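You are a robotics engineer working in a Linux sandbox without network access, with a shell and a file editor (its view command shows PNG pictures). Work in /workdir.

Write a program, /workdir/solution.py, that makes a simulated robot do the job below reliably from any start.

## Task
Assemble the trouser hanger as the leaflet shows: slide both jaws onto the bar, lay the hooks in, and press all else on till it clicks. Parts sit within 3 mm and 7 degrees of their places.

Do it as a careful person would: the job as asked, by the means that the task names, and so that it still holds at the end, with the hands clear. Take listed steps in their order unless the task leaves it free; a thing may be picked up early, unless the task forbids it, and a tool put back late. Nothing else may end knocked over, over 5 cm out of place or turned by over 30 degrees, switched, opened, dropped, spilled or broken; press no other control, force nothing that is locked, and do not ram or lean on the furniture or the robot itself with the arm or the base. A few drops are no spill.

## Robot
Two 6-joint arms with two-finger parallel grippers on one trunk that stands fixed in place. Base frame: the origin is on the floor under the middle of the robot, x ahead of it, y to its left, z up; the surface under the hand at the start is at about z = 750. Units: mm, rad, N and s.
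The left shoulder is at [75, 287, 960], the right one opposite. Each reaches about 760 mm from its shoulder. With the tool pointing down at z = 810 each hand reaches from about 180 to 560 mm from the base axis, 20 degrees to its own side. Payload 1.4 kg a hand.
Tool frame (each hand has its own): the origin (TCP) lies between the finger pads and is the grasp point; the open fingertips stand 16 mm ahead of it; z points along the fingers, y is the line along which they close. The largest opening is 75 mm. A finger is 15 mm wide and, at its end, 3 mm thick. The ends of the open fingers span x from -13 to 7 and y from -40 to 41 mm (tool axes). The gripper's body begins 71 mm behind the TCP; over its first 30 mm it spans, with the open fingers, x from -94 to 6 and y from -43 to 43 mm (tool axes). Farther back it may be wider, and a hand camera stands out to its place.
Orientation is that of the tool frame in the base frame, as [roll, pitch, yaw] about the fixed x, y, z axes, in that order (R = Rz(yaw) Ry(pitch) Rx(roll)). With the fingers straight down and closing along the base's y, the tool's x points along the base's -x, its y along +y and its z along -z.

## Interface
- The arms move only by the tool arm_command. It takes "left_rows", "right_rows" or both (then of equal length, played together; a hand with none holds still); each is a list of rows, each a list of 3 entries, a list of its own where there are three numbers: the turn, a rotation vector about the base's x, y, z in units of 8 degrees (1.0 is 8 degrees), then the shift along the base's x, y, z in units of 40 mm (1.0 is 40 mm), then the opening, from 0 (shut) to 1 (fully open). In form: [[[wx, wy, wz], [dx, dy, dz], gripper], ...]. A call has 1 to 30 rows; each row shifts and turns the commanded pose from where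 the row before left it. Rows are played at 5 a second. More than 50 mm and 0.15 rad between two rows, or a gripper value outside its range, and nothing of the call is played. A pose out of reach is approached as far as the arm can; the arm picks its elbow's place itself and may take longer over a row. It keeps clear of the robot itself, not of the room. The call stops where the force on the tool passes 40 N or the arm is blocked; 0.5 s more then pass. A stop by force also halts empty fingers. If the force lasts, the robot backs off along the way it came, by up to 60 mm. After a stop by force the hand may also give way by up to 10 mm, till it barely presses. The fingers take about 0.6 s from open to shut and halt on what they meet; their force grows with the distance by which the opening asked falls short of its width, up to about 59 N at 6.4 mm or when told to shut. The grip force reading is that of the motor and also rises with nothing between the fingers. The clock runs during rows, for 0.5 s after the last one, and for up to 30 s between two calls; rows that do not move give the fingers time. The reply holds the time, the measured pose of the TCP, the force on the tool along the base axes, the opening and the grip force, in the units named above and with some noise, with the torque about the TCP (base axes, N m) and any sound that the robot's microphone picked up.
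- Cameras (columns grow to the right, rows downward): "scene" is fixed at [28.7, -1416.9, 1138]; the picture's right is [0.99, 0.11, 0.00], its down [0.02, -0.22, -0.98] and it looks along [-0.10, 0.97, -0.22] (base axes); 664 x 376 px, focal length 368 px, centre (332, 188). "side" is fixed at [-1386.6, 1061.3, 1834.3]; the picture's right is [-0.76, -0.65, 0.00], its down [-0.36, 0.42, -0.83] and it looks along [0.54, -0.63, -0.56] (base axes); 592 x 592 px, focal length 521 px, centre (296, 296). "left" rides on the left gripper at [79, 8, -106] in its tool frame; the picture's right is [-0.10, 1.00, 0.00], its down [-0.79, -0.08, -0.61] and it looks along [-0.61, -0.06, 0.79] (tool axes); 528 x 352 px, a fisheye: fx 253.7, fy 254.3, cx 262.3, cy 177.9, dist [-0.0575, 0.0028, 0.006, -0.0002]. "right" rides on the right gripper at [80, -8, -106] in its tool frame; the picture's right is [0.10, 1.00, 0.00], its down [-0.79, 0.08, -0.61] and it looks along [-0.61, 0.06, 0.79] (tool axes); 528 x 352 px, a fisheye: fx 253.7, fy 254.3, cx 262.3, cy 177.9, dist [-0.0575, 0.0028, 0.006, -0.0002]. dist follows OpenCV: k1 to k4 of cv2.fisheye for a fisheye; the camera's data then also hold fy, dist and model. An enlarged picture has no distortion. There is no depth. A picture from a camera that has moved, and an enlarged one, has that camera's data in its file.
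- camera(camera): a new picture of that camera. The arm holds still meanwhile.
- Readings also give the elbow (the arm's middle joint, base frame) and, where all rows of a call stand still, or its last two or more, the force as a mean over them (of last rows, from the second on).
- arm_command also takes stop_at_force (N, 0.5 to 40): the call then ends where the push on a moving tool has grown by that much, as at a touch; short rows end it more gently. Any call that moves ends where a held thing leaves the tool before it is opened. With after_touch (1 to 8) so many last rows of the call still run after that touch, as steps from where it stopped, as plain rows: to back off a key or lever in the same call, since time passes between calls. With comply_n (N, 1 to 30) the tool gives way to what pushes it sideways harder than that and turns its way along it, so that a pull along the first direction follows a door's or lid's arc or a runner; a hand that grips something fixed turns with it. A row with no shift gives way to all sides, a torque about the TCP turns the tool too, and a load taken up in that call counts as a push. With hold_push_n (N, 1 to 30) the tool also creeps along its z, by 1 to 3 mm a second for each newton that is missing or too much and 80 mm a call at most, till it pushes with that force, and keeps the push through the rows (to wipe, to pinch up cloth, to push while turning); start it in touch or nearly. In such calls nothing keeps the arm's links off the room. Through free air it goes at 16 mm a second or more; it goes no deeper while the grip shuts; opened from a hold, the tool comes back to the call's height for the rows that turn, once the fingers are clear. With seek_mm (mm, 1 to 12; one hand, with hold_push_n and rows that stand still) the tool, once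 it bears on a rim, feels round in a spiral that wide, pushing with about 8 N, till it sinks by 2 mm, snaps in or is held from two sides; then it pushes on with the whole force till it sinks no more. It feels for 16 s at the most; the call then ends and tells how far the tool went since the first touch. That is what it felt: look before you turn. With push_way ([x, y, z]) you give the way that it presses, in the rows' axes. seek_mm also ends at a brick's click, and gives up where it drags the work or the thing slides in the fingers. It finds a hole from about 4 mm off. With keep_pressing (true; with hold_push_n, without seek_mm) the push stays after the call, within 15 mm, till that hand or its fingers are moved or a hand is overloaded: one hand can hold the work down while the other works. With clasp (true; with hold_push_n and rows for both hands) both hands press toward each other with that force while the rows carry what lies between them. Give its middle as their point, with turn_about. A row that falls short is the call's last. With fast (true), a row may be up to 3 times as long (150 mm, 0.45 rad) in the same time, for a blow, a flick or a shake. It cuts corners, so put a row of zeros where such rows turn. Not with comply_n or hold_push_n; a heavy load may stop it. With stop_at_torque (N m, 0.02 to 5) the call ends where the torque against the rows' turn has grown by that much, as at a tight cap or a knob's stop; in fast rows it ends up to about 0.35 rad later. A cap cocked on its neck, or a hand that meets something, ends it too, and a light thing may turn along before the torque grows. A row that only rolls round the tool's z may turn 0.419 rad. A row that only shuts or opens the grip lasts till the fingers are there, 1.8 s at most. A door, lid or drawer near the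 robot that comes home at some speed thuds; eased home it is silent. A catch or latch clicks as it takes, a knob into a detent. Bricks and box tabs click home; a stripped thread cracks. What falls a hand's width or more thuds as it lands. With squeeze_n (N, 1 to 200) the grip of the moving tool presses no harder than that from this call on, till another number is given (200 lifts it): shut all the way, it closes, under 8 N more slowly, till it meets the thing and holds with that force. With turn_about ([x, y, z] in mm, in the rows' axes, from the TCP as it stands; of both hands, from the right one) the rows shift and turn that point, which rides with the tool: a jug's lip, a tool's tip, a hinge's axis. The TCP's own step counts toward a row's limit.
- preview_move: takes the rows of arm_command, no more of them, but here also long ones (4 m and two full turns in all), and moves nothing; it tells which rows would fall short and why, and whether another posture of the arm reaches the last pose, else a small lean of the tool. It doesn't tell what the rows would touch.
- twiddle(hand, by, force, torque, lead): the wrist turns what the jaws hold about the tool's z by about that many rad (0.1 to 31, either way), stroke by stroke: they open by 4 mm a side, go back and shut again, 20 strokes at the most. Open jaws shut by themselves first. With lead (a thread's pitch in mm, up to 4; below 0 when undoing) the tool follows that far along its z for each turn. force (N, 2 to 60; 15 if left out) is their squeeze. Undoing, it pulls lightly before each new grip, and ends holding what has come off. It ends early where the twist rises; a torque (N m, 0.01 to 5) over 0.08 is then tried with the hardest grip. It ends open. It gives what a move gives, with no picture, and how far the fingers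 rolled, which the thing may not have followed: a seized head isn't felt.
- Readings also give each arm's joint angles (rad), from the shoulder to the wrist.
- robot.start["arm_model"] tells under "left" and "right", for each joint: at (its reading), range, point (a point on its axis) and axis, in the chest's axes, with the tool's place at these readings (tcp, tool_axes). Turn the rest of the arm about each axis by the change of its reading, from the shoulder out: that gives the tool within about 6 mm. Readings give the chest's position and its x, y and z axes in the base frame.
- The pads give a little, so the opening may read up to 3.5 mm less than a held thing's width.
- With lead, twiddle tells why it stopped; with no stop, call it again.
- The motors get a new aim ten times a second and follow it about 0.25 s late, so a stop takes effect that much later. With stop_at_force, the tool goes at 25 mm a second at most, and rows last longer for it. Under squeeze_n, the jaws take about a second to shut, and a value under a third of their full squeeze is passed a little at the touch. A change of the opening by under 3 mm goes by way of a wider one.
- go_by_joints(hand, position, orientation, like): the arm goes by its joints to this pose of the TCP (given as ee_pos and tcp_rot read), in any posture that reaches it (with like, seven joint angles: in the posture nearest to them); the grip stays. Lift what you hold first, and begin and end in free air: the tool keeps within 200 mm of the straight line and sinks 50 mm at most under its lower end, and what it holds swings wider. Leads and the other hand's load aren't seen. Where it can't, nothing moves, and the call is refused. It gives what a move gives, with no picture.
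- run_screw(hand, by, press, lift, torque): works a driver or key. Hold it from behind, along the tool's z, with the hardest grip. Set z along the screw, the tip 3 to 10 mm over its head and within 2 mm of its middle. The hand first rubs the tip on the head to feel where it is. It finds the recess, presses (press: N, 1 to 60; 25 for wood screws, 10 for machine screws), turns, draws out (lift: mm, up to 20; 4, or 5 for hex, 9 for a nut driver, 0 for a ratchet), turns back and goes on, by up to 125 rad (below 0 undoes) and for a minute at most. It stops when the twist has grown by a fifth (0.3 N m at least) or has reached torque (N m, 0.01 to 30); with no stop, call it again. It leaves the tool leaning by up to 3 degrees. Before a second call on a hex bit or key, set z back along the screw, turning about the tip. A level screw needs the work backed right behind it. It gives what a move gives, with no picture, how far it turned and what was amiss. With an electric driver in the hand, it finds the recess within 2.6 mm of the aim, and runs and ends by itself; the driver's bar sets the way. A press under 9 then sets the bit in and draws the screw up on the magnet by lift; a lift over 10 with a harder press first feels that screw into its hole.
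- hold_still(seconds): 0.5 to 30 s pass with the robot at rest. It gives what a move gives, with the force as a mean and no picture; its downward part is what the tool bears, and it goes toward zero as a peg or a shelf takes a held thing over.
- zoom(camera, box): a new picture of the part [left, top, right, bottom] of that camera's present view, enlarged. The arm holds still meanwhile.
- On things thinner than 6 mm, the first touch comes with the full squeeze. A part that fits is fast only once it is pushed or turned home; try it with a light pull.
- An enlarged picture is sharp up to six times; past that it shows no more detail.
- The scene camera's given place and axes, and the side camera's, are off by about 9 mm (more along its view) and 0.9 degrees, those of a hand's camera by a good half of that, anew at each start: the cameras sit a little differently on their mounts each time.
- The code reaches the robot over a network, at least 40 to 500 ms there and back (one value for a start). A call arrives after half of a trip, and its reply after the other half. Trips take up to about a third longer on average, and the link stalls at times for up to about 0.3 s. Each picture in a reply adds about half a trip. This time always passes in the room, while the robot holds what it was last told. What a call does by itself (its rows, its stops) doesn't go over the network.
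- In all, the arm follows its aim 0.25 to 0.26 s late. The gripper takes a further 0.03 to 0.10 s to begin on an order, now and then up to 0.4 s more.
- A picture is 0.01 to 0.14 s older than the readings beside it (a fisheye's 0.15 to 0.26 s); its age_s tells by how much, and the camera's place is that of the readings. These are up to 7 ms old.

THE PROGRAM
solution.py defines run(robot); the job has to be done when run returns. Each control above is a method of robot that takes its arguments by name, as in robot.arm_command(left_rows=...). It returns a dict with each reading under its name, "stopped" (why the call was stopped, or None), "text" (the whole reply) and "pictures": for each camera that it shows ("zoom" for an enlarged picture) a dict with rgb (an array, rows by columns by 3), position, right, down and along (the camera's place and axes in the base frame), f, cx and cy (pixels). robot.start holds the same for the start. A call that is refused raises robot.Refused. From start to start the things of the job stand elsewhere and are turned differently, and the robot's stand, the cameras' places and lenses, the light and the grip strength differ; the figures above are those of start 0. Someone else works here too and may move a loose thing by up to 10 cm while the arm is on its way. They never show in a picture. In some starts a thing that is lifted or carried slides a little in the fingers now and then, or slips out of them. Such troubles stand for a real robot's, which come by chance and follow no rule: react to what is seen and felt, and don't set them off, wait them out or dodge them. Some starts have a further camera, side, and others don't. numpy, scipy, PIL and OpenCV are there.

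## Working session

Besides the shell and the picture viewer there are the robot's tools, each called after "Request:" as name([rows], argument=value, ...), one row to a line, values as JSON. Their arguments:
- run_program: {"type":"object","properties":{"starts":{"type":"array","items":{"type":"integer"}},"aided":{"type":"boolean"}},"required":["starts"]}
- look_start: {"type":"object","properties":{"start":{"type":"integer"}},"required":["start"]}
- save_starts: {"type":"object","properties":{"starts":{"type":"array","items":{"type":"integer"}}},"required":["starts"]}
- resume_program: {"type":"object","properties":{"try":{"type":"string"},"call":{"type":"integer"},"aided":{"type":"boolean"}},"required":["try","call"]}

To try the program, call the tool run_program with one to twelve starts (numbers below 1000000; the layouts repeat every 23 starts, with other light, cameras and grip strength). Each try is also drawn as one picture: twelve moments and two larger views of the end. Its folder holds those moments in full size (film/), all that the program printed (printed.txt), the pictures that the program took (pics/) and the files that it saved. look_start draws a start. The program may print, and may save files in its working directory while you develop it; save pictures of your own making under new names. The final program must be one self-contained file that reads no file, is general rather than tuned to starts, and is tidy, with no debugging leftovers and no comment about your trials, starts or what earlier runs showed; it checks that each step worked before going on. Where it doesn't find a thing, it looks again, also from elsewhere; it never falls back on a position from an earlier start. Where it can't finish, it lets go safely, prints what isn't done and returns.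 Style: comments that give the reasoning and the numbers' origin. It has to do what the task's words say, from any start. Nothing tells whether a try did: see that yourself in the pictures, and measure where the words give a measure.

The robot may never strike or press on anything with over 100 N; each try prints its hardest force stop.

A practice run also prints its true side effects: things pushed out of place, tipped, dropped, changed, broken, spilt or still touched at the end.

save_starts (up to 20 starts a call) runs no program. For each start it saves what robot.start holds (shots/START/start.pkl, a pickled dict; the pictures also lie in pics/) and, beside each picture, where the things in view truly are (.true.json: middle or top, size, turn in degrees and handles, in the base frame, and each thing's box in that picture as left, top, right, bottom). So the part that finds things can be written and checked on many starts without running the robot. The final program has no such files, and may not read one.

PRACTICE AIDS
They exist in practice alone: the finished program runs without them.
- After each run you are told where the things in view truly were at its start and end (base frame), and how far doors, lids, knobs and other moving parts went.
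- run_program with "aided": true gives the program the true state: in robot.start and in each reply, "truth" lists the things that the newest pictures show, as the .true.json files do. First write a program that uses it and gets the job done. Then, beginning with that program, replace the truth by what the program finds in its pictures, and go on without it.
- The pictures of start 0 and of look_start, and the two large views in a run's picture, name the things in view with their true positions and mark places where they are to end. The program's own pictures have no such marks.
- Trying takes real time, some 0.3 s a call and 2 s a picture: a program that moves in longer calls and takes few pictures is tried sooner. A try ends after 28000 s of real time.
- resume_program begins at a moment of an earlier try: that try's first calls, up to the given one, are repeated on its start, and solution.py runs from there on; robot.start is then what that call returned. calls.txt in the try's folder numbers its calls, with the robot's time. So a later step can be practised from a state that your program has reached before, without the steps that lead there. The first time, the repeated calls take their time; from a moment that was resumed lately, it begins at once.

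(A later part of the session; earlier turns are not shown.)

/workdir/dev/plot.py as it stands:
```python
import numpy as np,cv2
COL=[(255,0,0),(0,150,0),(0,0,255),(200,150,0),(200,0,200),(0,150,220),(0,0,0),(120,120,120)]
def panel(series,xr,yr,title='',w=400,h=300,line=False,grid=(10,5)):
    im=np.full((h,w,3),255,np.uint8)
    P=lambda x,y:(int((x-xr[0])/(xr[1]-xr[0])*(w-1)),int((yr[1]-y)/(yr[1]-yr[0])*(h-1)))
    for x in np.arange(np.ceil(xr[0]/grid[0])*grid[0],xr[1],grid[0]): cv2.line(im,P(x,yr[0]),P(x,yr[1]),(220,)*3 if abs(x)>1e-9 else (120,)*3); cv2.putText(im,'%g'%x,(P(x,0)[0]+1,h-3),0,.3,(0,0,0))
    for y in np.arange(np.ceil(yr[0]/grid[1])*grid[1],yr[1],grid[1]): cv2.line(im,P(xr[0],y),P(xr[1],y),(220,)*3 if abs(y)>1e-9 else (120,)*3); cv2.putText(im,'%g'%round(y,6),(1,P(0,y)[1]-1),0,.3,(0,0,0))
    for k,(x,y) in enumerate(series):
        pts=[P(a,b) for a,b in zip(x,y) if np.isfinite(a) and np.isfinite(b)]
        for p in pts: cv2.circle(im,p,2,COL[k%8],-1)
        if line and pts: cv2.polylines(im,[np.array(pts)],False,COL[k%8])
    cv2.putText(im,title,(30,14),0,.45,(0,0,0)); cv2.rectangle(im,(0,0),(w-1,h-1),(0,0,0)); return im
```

```bash
cd /workdir && cat src/40_arm.py
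```

```text
# --------------------------------------------------------------------------------------
# The arms
# --------------------------------------------------------------------------------------

class Setback(Exception):
    """A step did not work; it may be tried again after a fresh look."""


class Kinematics:
    """One arm as its readings describe it.  The third of its seven readings belongs to no joint."""

    JOINTS = [0, 1, 3, 4, 5, 6]

    def __init__(self, model, chest):
        self.q0 = np.array(model["at"])[self.JOINTS]
        self.low, self.high = np.array(model["range"])[self.JOINTS].T
        self.points = np.array(model["point"])[self.JOINTS] + chest
        self.axes = unit(np.array(model["axis"])[self.JOINTS])
        self.tool0 = pose(Rotation.from_matrix(np.array(model["tool_axes"]).T).as_matrix(), model["tcp"] + chest)
        P, A = self.points, self.axes
        wrist = P[5] + A[5] * ((P[4] - P[5]) @ A[5])
        self.wrist = apply(inv(self.tool0), wrist)
        self.shoulder = np.array([*P[0, :2], P[1, 2]])
        self.out, self.upper, self.fore, self.drop = (
            np.linalg.norm(a - b) for a, b in ((P[1], self.shoulder), (P[2], P[1]), (P[3], P[2]), (wrist, P[3])))
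        # `inverse` reckons with angles of its own; this ties their zeros and senses to the readings.
        self.sense, self.zero = np.ones(6), np.zeros(6)
        here = self.inverse(self.tool0)
        self.sense = np.sign([(self.inverse(self.forward(self.q0 + 0.01 * e)) - here) @ e for e in np.eye(6)])
        self.zero = self.q0 - self.sense * here

    def chain(self, q):
        """The tool's pose, and a point and the direction of each joint's axis."""
        T, points, axes = np.eye(4), [], []
        for point, axis, angle in zip(self.points, self.axes, q - self.q0):
            points.append(T[:3, :3] @ point + T[:3, 3])
            axes.append(T[:3, :3] @ axis)
            R = rot(axis * angle)
            T = T @ pose(R, point - R @ point)
        return T @ self.tool0, np.array(points), np.array(axes)

    def forward(self, q):
        return self.chain(q)[0]

    def jacobian(self, q, point):
        """Shift and turn, for each joint, of a point that is given in the tool's axes."""
        T, points, axes = self.chain(q)
        return np.vstack([np.cross(axes, apply(T, point) - points).T, axes.T])

    def inverse(self, T):
        """Joints: swing, shoulder, elbow, and the wrist's pitch, side bend and roll.  None out of reach."""
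        x, y, z = T[:3, :3].T
        wrist = T[:3, :3] @ self.wrist + T[:3, 3] - self.shoulder
        swing = math.atan2(wrist[1], wrist[0])
        c, s = math.cos(swing), math.sin(swing)
        pitch = math.atan2(z[0] * c + z[1] * s, -z[2])
        side = math.asin(max(-1.0, min(1.0, z[1] * c - z[0] * s)))
        ahead = np.array([c * math.cos(pitch), s * math.cos(pitch), math.sin(pitch)])
        out = math.hypot(wrist[0], wrist[1]) - self.out - self.drop * math.sin(pitch)
        up = wrist[2] + self.drop * math.cos(pitch)
        cosine = (out ** 2 + up ** 2 - self.upper ** 2 - self.fore ** 2) / (2 * self.upper * self.fore)
        if abs(cosine) > 1:
            return None
        bend = math.acos(cosine)
        lift = math.atan2(up, out) + math.atan2(self.fore * math.sin(bend), self.upper + self.fore * cosine)
        roll = math.atan2(y @ ahead, -x @ ahead)
        return wrap(self.zero + self.sense * [swing, lift, bend, pitch - lift + bend, side, roll])


def camera_pose(picture):
    axes = np.array([picture["right"], picture["down"], picture["along"]]).T
    return pose(Rotation.from_matrix(axes).as_matrix(), picture["position"])


def hand_pose(tip, heading, lean=0.0):
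    """The tool with its fingertips at `tip`, facing away from its camera along `heading`, and leaning so
    that the tips are ahead of the wrist."""
    R = rot(heading * UP) @ rot([0, -lean, 0]) @ np.diag([-1.0, 1.0, -1.0])
    return pose(R, tip - R @ TIP)


class Arm:
    """One arm.  Poses are true ones: the readings, corrected by the calibration in `errors`."""

    # How far a joint's aim has to lead it before it turns, forwards and backwards: its friction, measured
    # as the lag in slow moves.  At the fingertips that is 2 mm (wrist) to 12 mm (shoulder).
    FRICTION = np.array([[9, 22, 13, 17, 13, 16], [9, 29, 19, 17, 13, 16]]) / 1000
    STIFFNESS = np.array([80, 80, 80, 10, 10, 10]) * 1000.0  # N mm for each rad that the aim leads
    # What the calibration finds, and how large each error is expected to be.
    OFFSETS, SAG, STAND, MOUNT = slice(0, 6), slice(6, 12), slice(12, 18), slice(18, 24)
    SPREAD = np.array([0.04] * 6 + [0.03] * 6 + [6, 6, 4, 0.012, 0.012, 0.012] + [0.5] * 3 + [0.01] * 3)
    HAND_MASS_AT = (-30, 0, -100)
    RAISE = np.array([0, -1, 0, 1, 0, 0])  # the shoulder lifts, and the wrist keeps the hand's pitch

    def __init__(self, robot, side):
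        self.robot, self.side = robot, side
        self.sign = 1 if side == "left" else -1
        self.kin = Kinematics(robot.start["arm_model"][side], np.round(robot.start["chest position"]))
        self.aim = self.kin.tool0.copy()  # the commanded pose, from which the next row goes on
        self.errors = np.zeros(len(self.SPREAD))
        self.friction = self.FRICTION.copy()
        self.sounds = []
        self.read(robot.start)
        self.opening = 75.0
        self.lens = robot.start["pictures"][side]
        self.stated_mount = inv(self.kin.forward(self.q)) @ camera_pose(self.lens)
        self.mount = self.stated_mount

    # ---- where the hand is

    def read(self, reply):
        R = Rotation.from_euler("xyz", reply[self.side + "_tcp_rot"]).as_matrix()
        q = self.kin.inverse(pose(R, reply[self.side + "_ee_pos"]))  # finer than the joints' own readings
        self.q = np.array(reply[self.side + "_joint angles"])[Kinematics.JOINTS] if q is None else q
        self.width = reply[self.side + "_grip_width"]
        self.force = np.array(reply[self.side + "_ft_force"])

    def leverage(self, q):
        """The lever of the hand's weight on each joint, in units of 400 mm; the joints sag by it."""
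        return -self.kin.jacobian(q, self.HAND_MASS_AT)[2] / 400

    def true_joints(self, q):
        return q + self.errors[self.OFFSETS] + self.errors[self.SAG] * self.leverage(q)

    @property
    def stand(self):
        return motion(self.kin.shoulder, self.errors[self.STAND])

    def tool(self, q):
        return self.stand @ self.kin.forward(self.true_joints(q))

    @property
    def T(self):
        return self.tool(self.q)

    @property
    def tip(self):
        return apply(self.T, TIP)

    def camera(self, q):
        return self.tool(q) @ motion(TIP, self.errors[self.MOUNT]) @ self.mount

    def body(self):
        return Body(hand_shape(round(self.width)), self.T)

    def camera_box(self):
        return Shape("black", [apply(self.mount, box(-16, 16, -16, 16, -28, 2))], spacing=6)

    def strain(self, T):
        """A quick measure of how near the joints' limits pose T is; infinite if too near for corrections."""
        true = self.kin.inverse(inv(self.stand) @ T)
        if true is None:
            return np.inf
        q = true - self.errors[self.OFFSETS]
        bend = min(true[2], q[2]) - self.kin.zero[2]
        room = min((q - self.kin.low).min(), (self.kin.high - q).min(), bend - 0.22)
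        return 0.1 / room if room > 0.12 else np.inf

    def solve(self, T, margin=0.06):
        """The readings at which the tool truly has pose T, or None.  The margin leaves room for the lead."""
        true = self.kin.inverse(inv(self.stand) @ T)
        if true is None:
            return None
        q = true - self.errors[self.OFFSETS]
        q = true - self.errors[self.OFFSETS] - self.errors[self.SAG] * self.leverage(q)
        bend = min(abs(true[2] - self.kin.zero[2]), (q[2] - self.kin.zero[2]) * self.kin.sense[2])
        if (q < self.kin.low + margin).any() or (q > self.kin.high - margin).any() or bend < 2 * margin:
            return None
        return q

    # ---- pictures

    def picture(self):
        return View(self.robot.camera(camera=self.side)["pictures"][self.side], self.camera(self.q))

    def zoom(self, centre, radius):
        """An enlarged picture of a ball.  A box of 88 px is the sixfold enlargement that is still sharp."""
        wide = View(self.lens, self.camera(self.q))
        half = np.clip(1.1 * radius / np.linalg.norm(centre - wide.eye) * wide.focal[0], 44, wide.size.min() / 2)
        middle = np.clip(wide.project(centre), half, wide.size - half)
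        corners = [int(round(c)) for c in (*(middle - half), *(middle + half))]
        picture = self.robot.zoom(camera=self.side, box=corners)["pictures"]["zoom"]
        return View(picture, wide.T)

    # ---- moves

    def play(self, aims, opening=None, **options):
        """Sends one row for each set of joint angles, or more where a row would be too long."""
        self.opening = self.opening if opening is None else float(np.clip(opening, 0, 75))
        rows = []
        for T in map(self.kin.forward, aims):
            turn, step = rotvec(T[:3, :3] @ self.aim[:3, :3].T), T[:3, 3] - self.aim[:3, 3]
            count = int(max(np.linalg.norm(turn) / 0.149, np.linalg.norm(step) / 49.5)) + 1
            rows += [[(np.degrees(turn) / 8 / count).tolist(), (step / 40 / count).tolist(), self.opening / 75]] * count
            self.aim = T
        for first in range(0, len(rows), 30):
            reply = self.robot.arm_command(**{self.side + "_rows": rows[first:first + 30]}, **options)
            self.read(reply)
            self.sounds += [line for line in reply["text"].splitlines() if "click" in line or "thud" in line]
            if reply["stopped"]:
                self.recover()
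                raise Setback(f"the {self.side} arm was stopped: {reply['stopped']}")

    def lead(self, direction):
        return np.where(direction > 0, self.friction[0], self.friction[1]) * direction

    def follow(self, path, opening=None):
        """Runs the joints along a path, each aim leading by the joint's friction, and ends without lead,
        because only an unstrained arm truly is where its readings put it."""
        aims, direction, last = [], np.zeros(6), self.q
        for q in path:
            direction = np.clip(direction + (q - last) / 0.004, -1, 1)
            aims.append(q + self.lead(direction))
            last = q
        self.play(aims + [aims[-1]] * 2 + [last], opening)

    def joints_for(self, T):
        q = self.solve(T, 0.03)
        if q is None:
            raise Setback(f"a place is out of the {self.side} arm's reach")
        return q

    def glide(self, T, opening=None, step=9.0):
        """A short, nearly straight move.  It ends some 2 mm off, since friction varies."""
        q = self.joints_for(T)
        count = int(max(np.linalg.norm(apply(T, TIP) - self.tip) / step, np.abs(q - self.q).max() / 0.07)) + 1
        self.follow([self.q + (q - self.q) * math.sin(s * np.pi / 2) for s in np.arange(1, count + 1) / count], opening)

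    def travel(self, T, opening=None, load=(TIP,), floor=TABLE):
        """A long move by the joints.  The lowest point of hand and `load` keeps an even height above `floor`."""
        start, end = self.q, self.joints_for(T)
        points = np.vstack([load, self.camera_box.corners])

        def lowest(q):
            return apply(self.tool(q), points)[:, 2].min()

        heights = lowest(start), lowest(end)
        count = int(max(np.abs(end - start) / [0.07, 0.07, 0.11, 0.1, 0.1, 0.1])) + 2
        path = []
        for k in range(1, count):
            s = k / count - 0.4 * math.sin(2 * np.pi * k / count) / (2 * np.pi)
            q = start + (end - start) * s
            height = max(np.interp(s, (0, 1), heights), floor)
            for _ in range(2):
                q = q + (height - lowest(q)) / (self.kin.jacobian(q, TIP)[2] @ self.RAISE) * self.RAISE
            path.append(np.clip(q, self.kin.low + 0.03, self.kin.high - 0.03))
        self.follow(path + [end], opening)

    def trim(self, goal, point, level, height, degrees):
        """Brings a point of the tool to where it is in the pose `goal`, within the three tolerances.

        A short pulse past its friction turns one joint by a few mrad while all others stick.  The wrist's
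        joints have the finest steps, so they do all but the height, which the shoulder does.
        """
        boost = np.full(6, 1.35)  # measured: a pulse moves a joint by 0.4 of what exceeds 1.35 times its friction
        for _ in range(16):
            T = self.T
            miss = np.r_[apply(goal, point) - apply(T, point), rotvec(goal[:3, :3] @ T[:3, :3].T)[2]]
            wrong = np.abs(miss) > [np.inf, np.inf, height, np.radians(degrees)]
            if np.linalg.norm(miss[:2]) < level and not wrong.any():
                return
            rows = [0, 1] + [2] * int(wrong[2]) + [3] * int(wrong[3])
            joints = [3, 4] + [1] * int(wrong[2]) + [5] * int(wrong[3])
            J = self.kin.jacobian(self.q, point)[[0, 1, 2, 5]]
            step = np.zeros(6)
            step[joints] = np.clip(np.linalg.lstsq(J[np.ix_(rows, joints)], miss[rows], rcond=None)[0], -0.02, 0.02)
            step[3:5] *= np.linalg.norm(J[:2, 3:5], axis=0) * np.abs(step[3:5]) > 0.5 * level
            before = self.q
            self.play([before + boost * self.lead(np.sign(step)) + 2.0 * step, before])
            done = np.divide(self.q - before, step, out=np.ones(6), where=step != 0)
            boost += np.where(done < 0.3, 0.12, np.where(done > 1.6, -0.15, 0))

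    def tap(self, depth):
        """Lowers the hand by about `depth` with the shoulder alone, or taps with some 5 N on what is there.
        Returns how far it sank."""
        before, start = self.tip[2], self.q
        turn = 1.45 * self.friction[0, 1] - 2.5 * depth / self.kin.jacobian(start, TIP)[2, 1]
        self.play([start + turn * np.eye(6)[1], start])
        return before - self.tip[2]

    def push(self, force, point=TIP):
        """The leads with which the joints press down on what the hand touches, none of them giving way."""
        return -force * self.kin.jacobian(self.q, point)[2] / self.STIFFNESS + self.lead(np.eye(6)[1])

    def press(self, force, point=TIP):
        self.play([self.q + self.push(share * force, point) for share in (0.15, 0.4, 0.7, 1, 1, 1, 0.5)] + [self.q])

    def fingers(self, opening):
        self.play([self.q] * 3, opening)

    def recover(self):
        """After a stop the aim is unknown; a move to a named pose, well above, sets it anew."""
        self.read(self.robot.arm_command(**{self.side + "_rows": [[[0, 0, 0], [0, 0, 0.4], self.opening / 75]] * 4}))
        self.aim = self.kin.forward(self.q)
        self.read(self.robot.go_by_joints(hand=self.side, position=self.aim[:3, 3].tolist(),
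                                          orientation=Rotation.from_matrix(self.aim[:3, :3]).as_euler("xyz").tolist()))
```

```bash
cd /workdir && cat src/50_bench.py src/55_leaflet.py src/60_plan.py
```

```text
# --------------------------------------------------------------------------------------
# What is known of the bench
# --------------------------------------------------------------------------------------

class Part(Body):
    def __init__(self, kind, T):
        super().__init__(kind.shape, T)
        self.kind = kind
        self.seat = None  # its place in the hanger, once it is there
        self.stay = object()  # stands for its present stay at one spot; renewed whenever it may have moved
        self.sighting = None

    def touched(self):
        self.stay, self.sighting = object(), None


def levelled(T, eye, middle):
    """Pose T, slid along the line of sight till it lies on the bench: a picture tells distance least well."""
    centre = apply(T, middle)
    x, y, _ = eye + (centre - eye) * (TABLE + middle[2] - eye[2]) / (centre[2] - eye[2])
    return flat(x, y, yaw_of(T)) @ shift(*-middle[:2])


Sighting = collections.namedtuple("Sighting", "arm q shape stay relative")


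def calibrate(arms, sightings):
    """Finds the arms' errors such that each part lies on the bench, and at one spot for all who saw it."""
    size = len(Arm.SPREAD)
    marks, records = {}, []
    for s in sightings:
        long = s.shape.radius > 100  # both ends of the frame count, as it also shows its direction well
        for k, point in enumerate([(0, 0, 8)] + [(x, 0, 6) for x in (-140, 140)] if long else [s.shape.middle]):
            records.append((s, point, marks.setdefault((s.stay, k), len(marks))))
    spots = np.full((len(marks), 2), np.nan)
    for softness in (12, 4, 3):
        H = np.diag(np.r_[np.tile(1 / Arm.SPREAD ** 2, len(arms)), np.full(spots.size, 1e-6)])
        gradient = np.r_[np.concatenate([-arm.errors / Arm.SPREAD ** 2 for arm in arms]), np.zeros(spots.size)]
        for _, group in itertools.groupby(records, lambda record: id(record[0].q)):
            group = list(group)
            arm, q = group[0][0][:2]
            camera, leverage = arm.camera(q), arm.leverage(q)
            tool, points, axes = arm.kin.chain(arm.true_joints(q))
            for s, point, mark in group:
                seen = apply(camera @ s.relative, point)
                if np.isnan(spots[mark, 0]):
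                    spots[mark] = seen[:2]
                joints = np.cross(axes, seen - points).T
                J = np.hstack([joints, joints * leverage, np.eye(3), -skew(seen - arm.kin.shoulder), tool[:3, :3],
                               -skew(seen - apply(tool, TIP)) @ tool[:3, :3], -np.eye(3)[:, :2]])
                # Distance follows from the apparent size, whose edges are good to about 0.1 mm.
                ray, distance = unit(seen - camera[:3, 3]), np.linalg.norm(seen - camera[:3, 3])
                noise_along = distance * (0.004 + 0.12 / s.shape.radius)
                W = np.linalg.inv((0.5 + 0.002 * distance) ** 2 * np.eye(3) + noise_along ** 2 * np.outer(ray, ray))
                miss = np.r_[spots[mark], TABLE + point[2]] - seen
                W /= 1 + miss @ W @ miss / softness ** 2 if arm.errors.any() else 1
                index = np.r_[arms.index(arm) * size + np.arange(size), len(arms) * size + 2 * mark + np.arange(2)]
                H[np.ix_(index, index)] += J.T @ W @ J
                gradient[index] += J.T @ W @ miss
        change = np.linalg.solve(H, gradient)
        for k, arm in enumerate(arms):
            arm.errors = arm.errors + change[k * size:(k + 1) * size]
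        spots += change[len(arms) * size:].reshape(-1, 2)


def find_fingertips(arm):
    """Where the camera sits, from where it sees the fingertips: (share of edges found, its pose in the tool)."""
    view = arm.zoom(arm.tip, 48)
    view.T = arm.stated_mount
    tips = Body(fingertips_shape(arm.width), np.eye(4))
    roots = Body(Shape("black", finger_pieces(arm.width - 3, [(3, -20, 8, 8)] + FINGER[2:]), spacing=20), np.eye(4))
    roots.ride_on(tips)
    results = []
    for farther in (0, -4, 4, -8, 8, -12, 12):
        tips.T = pose(p=farther * unit(TIP - view.eye))
        for reach in (18, 4):
            tips.T = best_of(search(view, tips, [roots], reach))[1]
        share = fit(view, tips, [roots], [9, 9, 9, 0.3, 0.3, 0.5], TIP, (2, 2, 1.2, 0.7, 0.5, 0.4)).share
        results.append((share, inv(tips.T) @ view.T))
    return best_of(results)


class Bench:
    """The parts that were found, and a map of where bare mat has been seen."""

    CELL, CORNER, CELLS = 2.0, np.array([0.0, -750.0]), (500, 750)

    def __init__(self, arms):
        self.arms, self.parts, self.sightings = arms, [], []
        self.mat = np.zeros(self.CELLS, np.uint8)

    def cells(self, points):
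        index = np.clip((points[:, :2] - self.CORNER) // self.CELL, 0, np.array(self.CELLS) - 1).astype(int)
        return index[:, 0], index[:, 1]

    def paint(self, layer, points, value, margin):
        hull = cv2.convexHull(np.stack(self.cells(points)[::-1], axis=1).astype(np.int32))
        cv2.fillConvexPoly(layer, hull, value)
        cv2.polylines(layer, [hull], True, value, max(1, round(2 * margin / self.CELL)))

    def loose(self, kind):
        return [part for part in self.parts if part.kind is kind and part.seat is None]

    def note_mat(self, view, hand):
        """Glare, parts and fingers can only hide the mat, so one picture that shows it is enough."""
        shown = cv2.erode(((likeness(view.image, "mat") > 0.5) & ~view.silhouette([hand], 3)).astype(np.uint8), None)
        index = np.argwhere(self.mat == 0)
        points = np.c_[(index + 0.5) * self.CELL + self.CORNER, np.full(len(index), TABLE)]
        steep = np.linalg.norm(points - view.eye, axis=1) < 1.8 * (view.eye[2] - TABLE)
        index, pixels = index[steep], view.project(points[steep])
        inside = view.inside(pixels)
        self.mat[tuple(index[inside].T)] = shown[tuple(pixels[inside].astype(int).T[::-1])]

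    def note(self, arm, part, relative):
        """Takes in a sighting of a part that lies on the bench; it also serves to calibrate the arm."""
        part.sighting = Sighting(arm, arm.q, part.shape, part.stay, relative)
        self.sightings.append(part.sighting)
        calibrate(self.arms, self.sightings)
        for known in self.parts:
            if known.sighting is not None:
                camera = known.sighting.arm.camera(known.sighting.q)
                known.T = levelled(camera @ known.sighting.relative, camera[:3, 3], known.shape.middle)

    def scan(self, arm, again=False):
        """Examines the patches in the hand's view; those of known parts only if asked to look `again`."""
        wide = arm.picture()
        if not again:
            self.forget_absent(wide, arm.body())
        known = [arm.body()] + ([] if again else self.parts)
        patches = [(colour, wide.project(patch)) for colour, patch in blobs(wide, known)]
        below = wide.project(wide.eye - UP)
        # The nearest come first: what they tell of the arm's errors helps with the others.
        for colour, pixels in sorted(patches, key=lambda p: np.linalg.norm(p[1].mean(axis=0) - below)):
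            wide.T = arm.camera(arm.q)
            patch = wide.on_plane(pixels, TABLE + 8)
            centre, radius = enclosing_ball(patch)
            area = cv2.contourArea(patch[:, :2].astype(np.float32))
            part_sized = 80 < area < 9000 and radius < (190 if area > 2500 else 70)
            if not part_sized or np.linalg.norm(centre - wide.eye) > min(1.8 * (wide.eye[2] - TABLE), 430):
                continue
            view = arm.zoom(centre, radius + 15)
            found = recognise(view, colour, patch, [arm.body()])
            if found:
                kind, T = found
                part = self.identify(Part(kind, levelled(T, view.eye, kind.shape.middle)), arm)
                if part is not None:
                    self.note(arm, part, inv(view.T) @ T)
        wide.T = arm.camera(arm.q)
        if not again:
            self.note_mat(wide, arm.body())
        return wide

    def forget_absent(self, view, hand):
        """Drops the loose parts in whose places the picture shows bare mat."""
        mat = likeness(view.image, "mat")
        for part in [p for p in self.parts if p.seat is None and p.kind is not FRAME]:
            if np.linalg.norm(part.centre - view.eye) < 350 and share_in_sight(view, part, [hand]) > 0.9 \
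                    and (mat[view.silhouette([part], 1)] > 0.5).mean() > (0.97 if part.kind is SPRING else 0.8):
                self.parts.remove(part)

    def identify(self, new, arm):
        """The known part that lies like the new one, give or take the arms' errors; else the new one itself,
        or None if it is only a piece of a larger part."""
        for part in sorted(self.loose(new.kind), key=lambda p: np.linalg.norm(p.centre - new.centre)):
            in_this_picture = part.sighting is not None and part.sighting.q is arm.q
            turn = wrap(np.degrees(yaw_of(part.T) - yaw_of(new.T)), new.kind.period)
            if np.linalg.norm(part.centre - new.centre) < (10 if in_this_picture else 45) and abs(turn) < 10:
                return part
            if new.kind not in TWINS:  # there is only one, so it has been moved
                part.touched()
                return part
        for part in list(self.parts):
            small, large = sorted((part, new), key=lambda p: p.shape.radius)
            if (large.shape.distance(apply(inv(large.T) @ small.T, small.shape.points[::5])) < 1).mean() > 0.15:
                if small is new or part.seat is not None:
                    return None
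                self.parts.remove(part)
        self.parts.append(new)
        return new
# --------------------------------------------------------------------------------------
# The hanger as the leaflet shows it
# --------------------------------------------------------------------------------------

class Seat:
    """A part's place, at `position` in the frame's axes, or in those of the jaw in the seat `on`.

    `key` is the point of the part that has to meet its mate, and `entries` are the heights above the seat
    at which it meets a rim on its way down.  `force` presses it home.
    """

    def __init__(self, kind, position, entries=(), force=0.0, key=(0, 0, 0), on=None):
        self.kind, self.local, self.entries, self.force, self.on = kind, shift(*position), entries, force, on
        self.key = np.array(key, float)
        self.in_frame = self.local if on is None else on.local @ self.local
        self.part = None

    def __str__(self):
        return self.kind.name + {-1: " on the left", 0: "", 1: " on the right"}[int(np.sign(self.in_frame[0, 3]))]


# The places along the bar are scaled from the leaflet's view from above by the bar's 332 mm.
JAW_PLACE, STOP_PLACE, BAR_END = 118.0, 155.0, 166.0
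JAW_START = BAR_END + 18 + 3  # half a jaw and a small gap beyond the bar's end
CLICK_FORCE = 24.0


def leaflet_steps():
    """Steps 2 to 7 of the leaflet.  Within one of these lists the order is free."""
    jaws = [Seat(JAW, (side * JAW_PLACE, 0, 0)) for side in (-1, 1)]
    return [
        [Seat(SMALL_HOOK, (0, 0, 0), (16.5, 9.3))],
        [Seat(LARGE_HOOK, (0, 0, 0), (9.3,), key=(0, 22, 3))],
        [Seat(BUTTON, (0, 0, 11.9), (7.2,), CLICK_FORCE)],
        [Seat(COVER, (0, 27.5, 1.1), (10.7,), CLICK_FORCE)],
        jaws,
        [Seat(PAD, (0, -52, 2.5), (2.5,), CLICK_FORCE, on=jaw) for jaw in jaws]
        + [Seat(STOP, (side * STOP_PLACE, 0, 0), (8.5,), CLICK_FORCE) for side in (-1, 1)],
        [Seat(LEVER, (0, 0, 10.7), (8.0,), CLICK_FORCE, key=(0, 0, 4), on=jaw) for jaw in jaws],
        [Seat(SPRING, (0, -24, 0), (18.3, 2.5), CLICK_FORCE, on=jaw) for jaw in jaws],
    ]
# --------------------------------------------------------------------------------------
# Planning: which hand takes a part how, and where it is put down if it has to be gripped anew
# --------------------------------------------------------------------------------------

LEANS = (-20, -10, 0, 10, 20, 28, 35, 40, 45)  # degrees; beyond 45 the hand's camera would touch the bench
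SEATING_LEANS = (-10, 0, 10, 20)  # steep enough to press with, and to look down on the joint
SPARE_OPENING = 13.0  # how much wider than the part the fingers open

Grip = collections.namedtuple("Grip", "arm hold lean tool")  # `tool` is the tool's pose in the part's axes
Option = collections.namedtuple("Option", "cost grip T blockers")  # a grip on the part when that has pose T


@functools.lru_cache(maxsize=None)
def grips_of(arm, name):
    kind = next(kind for kind in KINDS if kind.name == name)
    grips = []
    for hold, side, lean in itertools.product(kind.holds, (90, -90) if kind.period == 360 else (90,), LEANS):
        heading, slope = np.radians(hold.closing + side), math.sin(np.radians(lean))
        # Leaning raises one corner of the 12 mm fingertip and moves the middle of what still overlaps the part.
        ahead = np.array([math.cos(heading), math.sin(heading), 0]) * (8 * slope - 1)
        tip = np.array([hold.x, hold.y, hold.z + 5 * abs(slope)]) + ahead
        grips.append(Grip(arm, hold, lean, hand_pose(tip, heading, np.radians(lean))))
    return grips


def equal_poses(kind, T):
    return [T @ pose(rot(np.radians(turn) * UP)) for turn in range(0, 360, kind.period)]


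@functools.lru_cache(maxsize=None)
def hand_points(arm, width):
    """Points all over the underside of a hand whose fingers move between `width` and wider."""
    fingers = [Shape("black", finger_pieces(w, FINGER[:3]), spacing=4).points for w in (width, width + SPARE_OPENING)]
    return np.vstack(fingers + [Shape("black", [box(-96, 8, -64, 64, -80, -71)], spacing=10).points,
                                arm.camera_box.points])


class Relief:
    """How high things stand on the bench, cell by cell, and which part it is."""

    MARGIN = 2.5  # around every part, for the errors of a move

    def __init__(self, bench, without=()):
        self.bench = bench
        self.parts = [part for part in bench.parts if part not in without]
        mat = bench.mat.copy()
        for part in bench.parts:  # what a part covers or shades is mat too
            bench.paint(mat, apply(part.T, part.shape.corners), 1, 4 + part.shape.high[2] / 2)
        self.mat = mat = cv2.morphologyEx(mat, cv2.MORPH_CLOSE, np.ones((5, 5), np.uint8))
        # What is not mat and lies behind mat is some other thing.  Its height is unknown, so it is taken to
        # rise from its rim as steeply as a propped-up leaflet does.
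        other = ((mat == 0) & (np.cumsum(mat, axis=0) > 5)).astype(np.uint8)
        self.height = other * (10 + 1.7 * bench.CELL * cv2.distanceTransform(other, cv2.DIST_L2, 3))
        self.owner = np.full(mat.shape, -1, np.int32)
        pieces = [(apply(part.T, piece), k) for k, part in enumerate(self.parts) for piece in part.shape.pieces]
        for points, k in sorted(pieces, key=lambda piece: piece[0][:, 2].max()):
            bench.paint(self.height, points, float(points[:, 2].max() - TABLE), self.MARGIN)
            bench.paint(self.owner, points, k, self.MARGIN)

    def room(self):
        free = ((self.mat > 0) & (self.height == 0)).astype(np.uint8)
        return self.bench.CELL * cv2.distanceTransform(free, cv2.DIST_L2, 3)

    def room_around(self, points):
        return self.room[self.bench.cells(points)].min()

    def blockers(self, points):
        """The parts that the points would touch; None among them stands for something else."""
        cells = self.bench.cells(points)
        height = self.height[cells]
        return {self.parts[k] if k >= 0 else None
                for k in set(self.owner[cells][(height > 0) & (points[:, 2] - TABLE < height + 4)])}

    def option(self, grip, poses):
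        """The best way to use the grip on a part that has one of the (equal) poses, or None."""
        options = []
        for strain, T in sorted(((grip.arm.strain(T @ grip.tool), T) for T in poses), key=lambda pair: pair[0]):
            tool = T @ grip.tool
            if strain == np.inf or apply(tool, grip.arm.camera_box.corners)[:, 2].min() < TABLE + 10:
                break
            blockers = self.blockers(apply(tool, hand_points(grip.arm, grip.hold.width)))
            if all(part is not None and part.seat is None and part.kind is not FRAME for part in blockers):
                cost = strain + ((grip.lean + 3) / 20) ** 2 + (0 if grip.hold.seats else 0.7) + 10 * len(blockers)
                options.append(Option(cost, grip, T, blockers))
                if not blockers:
                    break
        return min(options, key=lambda option: option.cost, default=None)

    def options(self, kind, T, seating=False):
        poses = equal_poses(kind, T)
        grips = [grip for arm in self.bench.arms for grip in grips_of(arm, kind.name)
                 if not seating or (grip.hold.seats and grip.lean in SEATING_LEANS)]
        return sorted(filter(None, (self.option(grip, poses) for grip in grips)), key=lambda option: option.cost)


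def direct_way(takes, leaves):
    """The cheapest two options that share a grip, or None."""
    pairs = [(take, leave) for take in takes for leave in leaves if take.grip is leave.grip]
    return min(pairs, key=lambda pair: pair[0].cost + 2 * pair[1].cost, default=None)


def varied(options):
    """The two best options for each arm, hold and side."""
    groups = collections.defaultdict(list)
    for option in options:
        groups[option.grip.arm, option.grip.hold, tuple(option.grip.tool[:2, 1].round())].append(option)
    return [option for group in groups.values() for option in group[:2]]


def stopover(relief, part, takes, leaves, reserved):
    """A free spot to which one of the options `takes` can bring the part, and from which, if possible, one
    of the grips in `leaves` can go on.  Returns the options for taking it up and for putting it down."""
    takes = sorted(varied(takes), key=lambda option: option.cost)[:8]
    leaves = sorted(varied(leaves), key=lambda option: option.cost)[:6]
    goal = leaves[0].T[:3, 3] if leaves else part.centre
    outline = part.shape.points[::len(part.shape.points) // 80]
    spots = np.array([(x, y, TABLE) for x in range(250, 600, 22) for y in range(-440, 441, 22)])
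    room = np.where(reserved[relief.bench.cells(spots)], 0, relief.room[relief.bench.cells(spots)])
    costs = (np.linalg.norm(spots - part.centre, axis=1) + np.linalg.norm(spots - goal, axis=1)) / 300 + 30 / (room + 1)
    best = (np.inf, None)
    for spot_cost, (x, y, _) in sorted(zip(costs[room > 30], map(tuple, spots[room > 30])))[:90]:
        for yaw in np.radians(np.arange(0, part.kind.period, 20)):
            T = flat(x, y, yaw) @ shift(*-part.shape.middle[:2])
            points = apply(T, outline)
            if spot_cost + takes[0].cost + min(o.cost for o in takes) - 10 * len(takes[0].blockers) > best[0] \
                    or relief.room_around(points) < 16 or reserved[relief.bench.cells(points)].any():
                continue
            poses = equal_poses(part.kind, T)
            way = direct_way(takes, list(filter(None, (relief.option(take.grip, poses) for take in takes))))
            if way is None or way[1].blockers:
                continue
            onward = direct_way(list(filter(None, (relief.option(leave.grip, poses) for leave in leaves))), leaves)
            # If no grip can go on from any spot, one that both arms reach gives the most choice next time.
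            rest = onward[0].cost + 2 * onward[1].cost if onward else 20 + math.hypot(x - 300, y) / 30
            best = min(best, (spot_cost + way[0].cost + way[1].cost + rest, way), key=lambda pair: pair[0])
    return best[1]
```

```bash
cd /workdir && cat dev/L.py dev/build.py dev/t_collect.py dev/mont.py; ls runs | tail -30
```

```text
import sys,os,json,glob,pickle,time; sys.path.insert(0,'/workdir/dev')
from mont import mont
from plot import panel
for _f in sorted(glob.glob('/workdir/src/*.py')): exec(compile(open(_f).read(),_f,'exec'))
np.set_printoptions(precision=2, suppress=True, linewidth=200)
KIND={'white hanger frame':'frame','large grey hook':'large hook','small grey hook':'small hook','blue hanger jaw':'jaw','white neck cover':'cover','red size button':'button','black grip pad':'pad','white hanger lever':'lever','wide steel spring':'spring','grey end stop':'stop'}
def draw(view,bodies,others=(),up=1,flip=True,crop=False):
    im=cv2.resize(view.rgb[:,:,::-1],None,fx=up,fy=up,interpolation=cv2.INTER_CUBIC); allp=[]
    for b in bodies:
        e=visible_edges(view,b,list(others)+list(bodies),3000)
        if not len(e.points): continue
        off,st,no=match_edges(view,e,b.shape.colour,0.4); ok=(st>0.15)&(np.abs(off)<3*no)
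        P=view.project(e.points)*up; allp.append(P)
        for p,o in zip(P,ok): cv2.circle(im,(int((p[0]-.5)*16),int((p[1]-.5)*16)),14,(0,255,0) if o else (0,0,255),-1,cv2.LINE_AA,4)
    if crop and allp:
        P=np.vstack(allp); lo=np.maximum(P.min(0)-15,0).astype(int); hi=(P.max(0)+15).astype(int); im=im[lo[1]:hi[1],lo[0]:hi[0]]
    return np.ascontiguousarray(im[::-1,::-1]) if flip else im
def true_pose(t,shape):
    return flat(*t['centre'][:2],np.radians(t['yaw']))@shift(-shape.middle[0],-shape.middle[1])
def truth_of(s):
    T={}
    for f in glob.glob(f'/workdir/shots/{s}/pics/*.true.json'):
        for t in json.load(open(f))['things']:
            if t['name'] in KIND: T[(t['name'],tuple(t['centre']))]=t
    return list(T.values())
def loadpic(f):
    c=json.load(open(f[:-4]+'.json')); c['rgb']=cv2.imread(f)[:,:,::-1].copy(); return c
class _R: pass
def replay(run):
    D=pickle.load(open(f'/workdir/runs/{run}/data.pkl','rb')); r=_R(); r.start=D['start']
    fs=[f for f in sorted(glob.glob(f'/workdir/runs/{run}/pics/*.png')) if not os.path.basename(f).startswith('000')]
    L=[l for l in D['log'] if l['what'] in('wide','fingers','blob')]; assert len(L)==len(fs),(len(L),len(fs))
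    for l,f in zip(L,fs): l['file']=f
    return D,{s:Arm(r,s) for s in('left','right')}
GOOD=(0,1,2,3,4,5,6,8,10,11)
import sys,glob
src='\n\n'.join(open(f).read() for f in sorted(glob.glob('/workdir/src/*.py')))
for extra in sys.argv[1:]: src+='\n\n'+open(f'/workdir/dev/{extra}.py').read()
open('/workdir/solution.py','w').write(src); compile(src,'solution.py','exec'); print(len(src.splitlines()),'lines')
import pickle,time
np.set_printoptions(precision=1, suppress=True, linewidth=200)
POSES=[((330,320,920),0,0),((330,70,920),-20,0),((400,170,850),65,5),((520,40,880),-25,25),((600,240,880),-10,30),((470,370,880),-50,20)]
def run(robot):
    t0=time.time(); LOG=[]
    A={s:Arm(robot,s) for s in('left','right')}
    park=lambda a:a.swing(a.solve(hand_pose(np.array([250,a.sign*400,930]),a.sign*0.5)))
    try:
        for a in A.values(): park(a)
        for a in A.values():
            for n,(p,h,l) in enumerate(POSES):
                q=a.solve(hand_pose(np.array(p)*[1,a.sign,1],np.radians(h)*a.sign,np.radians(l)))
                if q is None: print('no ik',p); continue
                a.swing(q,75); LOG.append(dict(what='move',side=a.side,goal=q,q=a.q))
                v=a.picture(); LOG.append(dict(what='wide',side=a.side,q=a.q,n=n))
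                if n<3: a.zoom(a.tip,48); LOG.append(dict(what='fingers',side=a.side,q=a.q,w=a.width))
                for c,P in blobs(v,[a.body()]):
                    (x,y),r=cv2.minEnclosingCircle(P[:,:2].astype(np.float32)); C=np.array([x,y,758]); area=cv2.contourArea(P[:,:2].astype(np.float32))
                    if 80<area<9000 and r<(190 if area>2500 else 70) and np.linalg.norm(C-v.eye)<1.6*(v.eye[2]-750) and np.linalg.norm(C-v.eye)<430:
                        a.zoom(C,r+15); LOG.append(dict(what='blob',side=a.side,q=a.q,colour=c,P=P))
            park(a)
        a=A['left']
        pts=np.array([t['centre'][:2] for t in robot.start['truth'] if 'centre' in t]); rad=np.array([max(t.get('size',[5,5])[:2])/2 for t in robot.start['truth'] if 'centre' in t])
        spot=max([(x,y) for x in range(340,460,20) for y in range(100,400,20)],key=lambda c:(np.linalg.norm(pts-c,axis=1)-rad).min())
        T=hand_pose(np.array([*spot,830]),0)
        r=robot.go_by_joints(hand='left',position=T[:3,3].tolist(),orientation=Rotation.from_matrix(T[:3,:3]).as_euler('xyz').tolist()); a.read(r); a.aim=T
        print('gbj',(a.q-a.solve(T))*1000)
        for z in (860,795):
            T=hand_pose(np.array([*spot,z]),0); a.glide(T,0); print('glide',(a.q-a.solve(T))*1000,a.force)
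        q0=a.q.copy()
        for d in range(30,420,20):
            try: a.play([q0+[0,d/1000,0,0,0,0]])
            except Setback as e: print(e); break
            LOG.append(dict(what='press',aim=q0+[0,d/1000,0,0,0,0],q=a.q,tip=a.tip,f=a.force))
            if abs(a.force[2])>28: break
        a.play([q0]*3)
    finally:
        pickle.dump(dict(log=LOG,start=robot.start),open('data.pkl','wb')); print('real',time.time()-t0)
import sys,cv2,numpy as np,glob
def mont(ims, cols, size=None, out='/workdir/pics/v.png', labels=None):
    if size: ims=[cv2.resize(a,(int(a.shape[1]*size/max(a.shape[:2])),int(a.shape[0]*size/max(a.shape[:2]))),interpolation=cv2.INTER_AREA) for a in ims]
    h=max(a.shape[0] for a in ims); w=max(a.shape[1] for a in ims); rows=(len(ims)+cols-1)//cols
    o=np.zeros((rows*h,cols*w,3),np.uint8)
    for i,a in enumerate(ims):
        y,x=i//cols*h,i%cols*w; o[y:y+a.shape[0],x:x+a.shape[1]]=a
        if labels: cv2.putText(o,str(labels[i]),(x+3,y+14),0,0.45,(0,255,255),1,cv2.LINE_AA)
    cv2.imwrite(out,o)
if __name__=='__main__':
    cols,size,flip=int(sys.argv[1]),int(sys.argv[2]),int(sys.argv[3]); fs=sys.argv[4:]
    ims=[cv2.imread(f) for f in fs]
    if flip: ims=[a[::-1,::-1] for a in ims]
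    mont(ims,cols,size,labels=[f.split('/')[-1][:-4] for f in fs])
002_start0
003_start0
004_start2
005_start2
006_start2
007_start2
008_start2
008_start3
008_start4
009_start2
009_start8
010_start2
010_start8
011_start0
011_start1
011_start10
011_start11
011_start2
011_start3
011_start4
011_start5
011_start6
011_start7
011_start8
011_start9
```

```bash
cd /workdir && ls pics start0/pics runs/011_start2 | head -80; cat runs/011_start2/printed.txt | tail -5; tail -5 runs/011_start2/calls.txt
```

```text
pics:
v.png

runs/011_start2:
calls.txt
data.pkl
film
film.png
pics
printed.txt
solution.py

start0/pics:
000_left.json
000_left.png
000_right.json
000_right.png
000_scene.json
000_scene.png
000_side.json
000_side.png
gbj [  5.5  -9.8  25.   12.9  -5.1 -16. ]
glide [ 2.   0.1 -3.   4.9  0.6  0.5] [1.5 0.2 0. ]
glide [ 1.6  0.7 -4.3  1.6  0.6 -0. ] [ 2.6 -1.1 -0.1]
real 281.00403594970703
111 88.1 s arm_command
112 88.9 s arm_command
113 89.8 s arm_command
114 90.6 s arm_command
115 92.2 s arm_command
```

Request:
look_start(start=2)

```text
time_s: 0.0
left_ee_pos: [310.8, 118.3, 962.8]
left_tcp_rot: [-3.133, -0.004, 3.126]
left_ft_force: [-0.5, 1.1, -0.1]
left_ft_torque: [0.0, -0.02, 0.0]
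left_grip_width: 75.0
left_grasp_force: 0.2
left_joint angles: [0.55, 0.284, 0.0, 1.567, 1.288, 1.562, 0.534]
left_elbow: [140.0, 251.0, 1213.0]
right_ee_pos: [345.6, -189.8, 963.5]
right_tcp_rot: [3.133, -0.002, -3.135]
right_ft_force: [0.8, -0.4, 0.0]
right_ft_torque: [-0.02, -0.03, 0.04]
right_grip_width: 75.0
right_grasp_force: 0.1
right_joint angles: [0.319, 0.29, 0.0, 1.559, 1.292, 1.562, 0.312]
right_elbow: [151.0, -270.1, 1212.9]
chest position: [-0.1, 0.1, 960.0]
chest axes: [[1.0, -0.0002, 0.0], [0.0002, 1.0, 0.0], [0.0, 0.0, 1.0]]
pictures: runs/012_start2/pics/000_scene.png, runs/012_start2/pics/000_right.png, runs/012_start2/pics/000_left.png, runs/012_start2/pics/000_side.png
```

```bash
cd /workdir && python3 dev/mont.py 2 700 0 runs/012_start2/pics/000_{scene,side,left,right}.png
```

```text
(no output)
```

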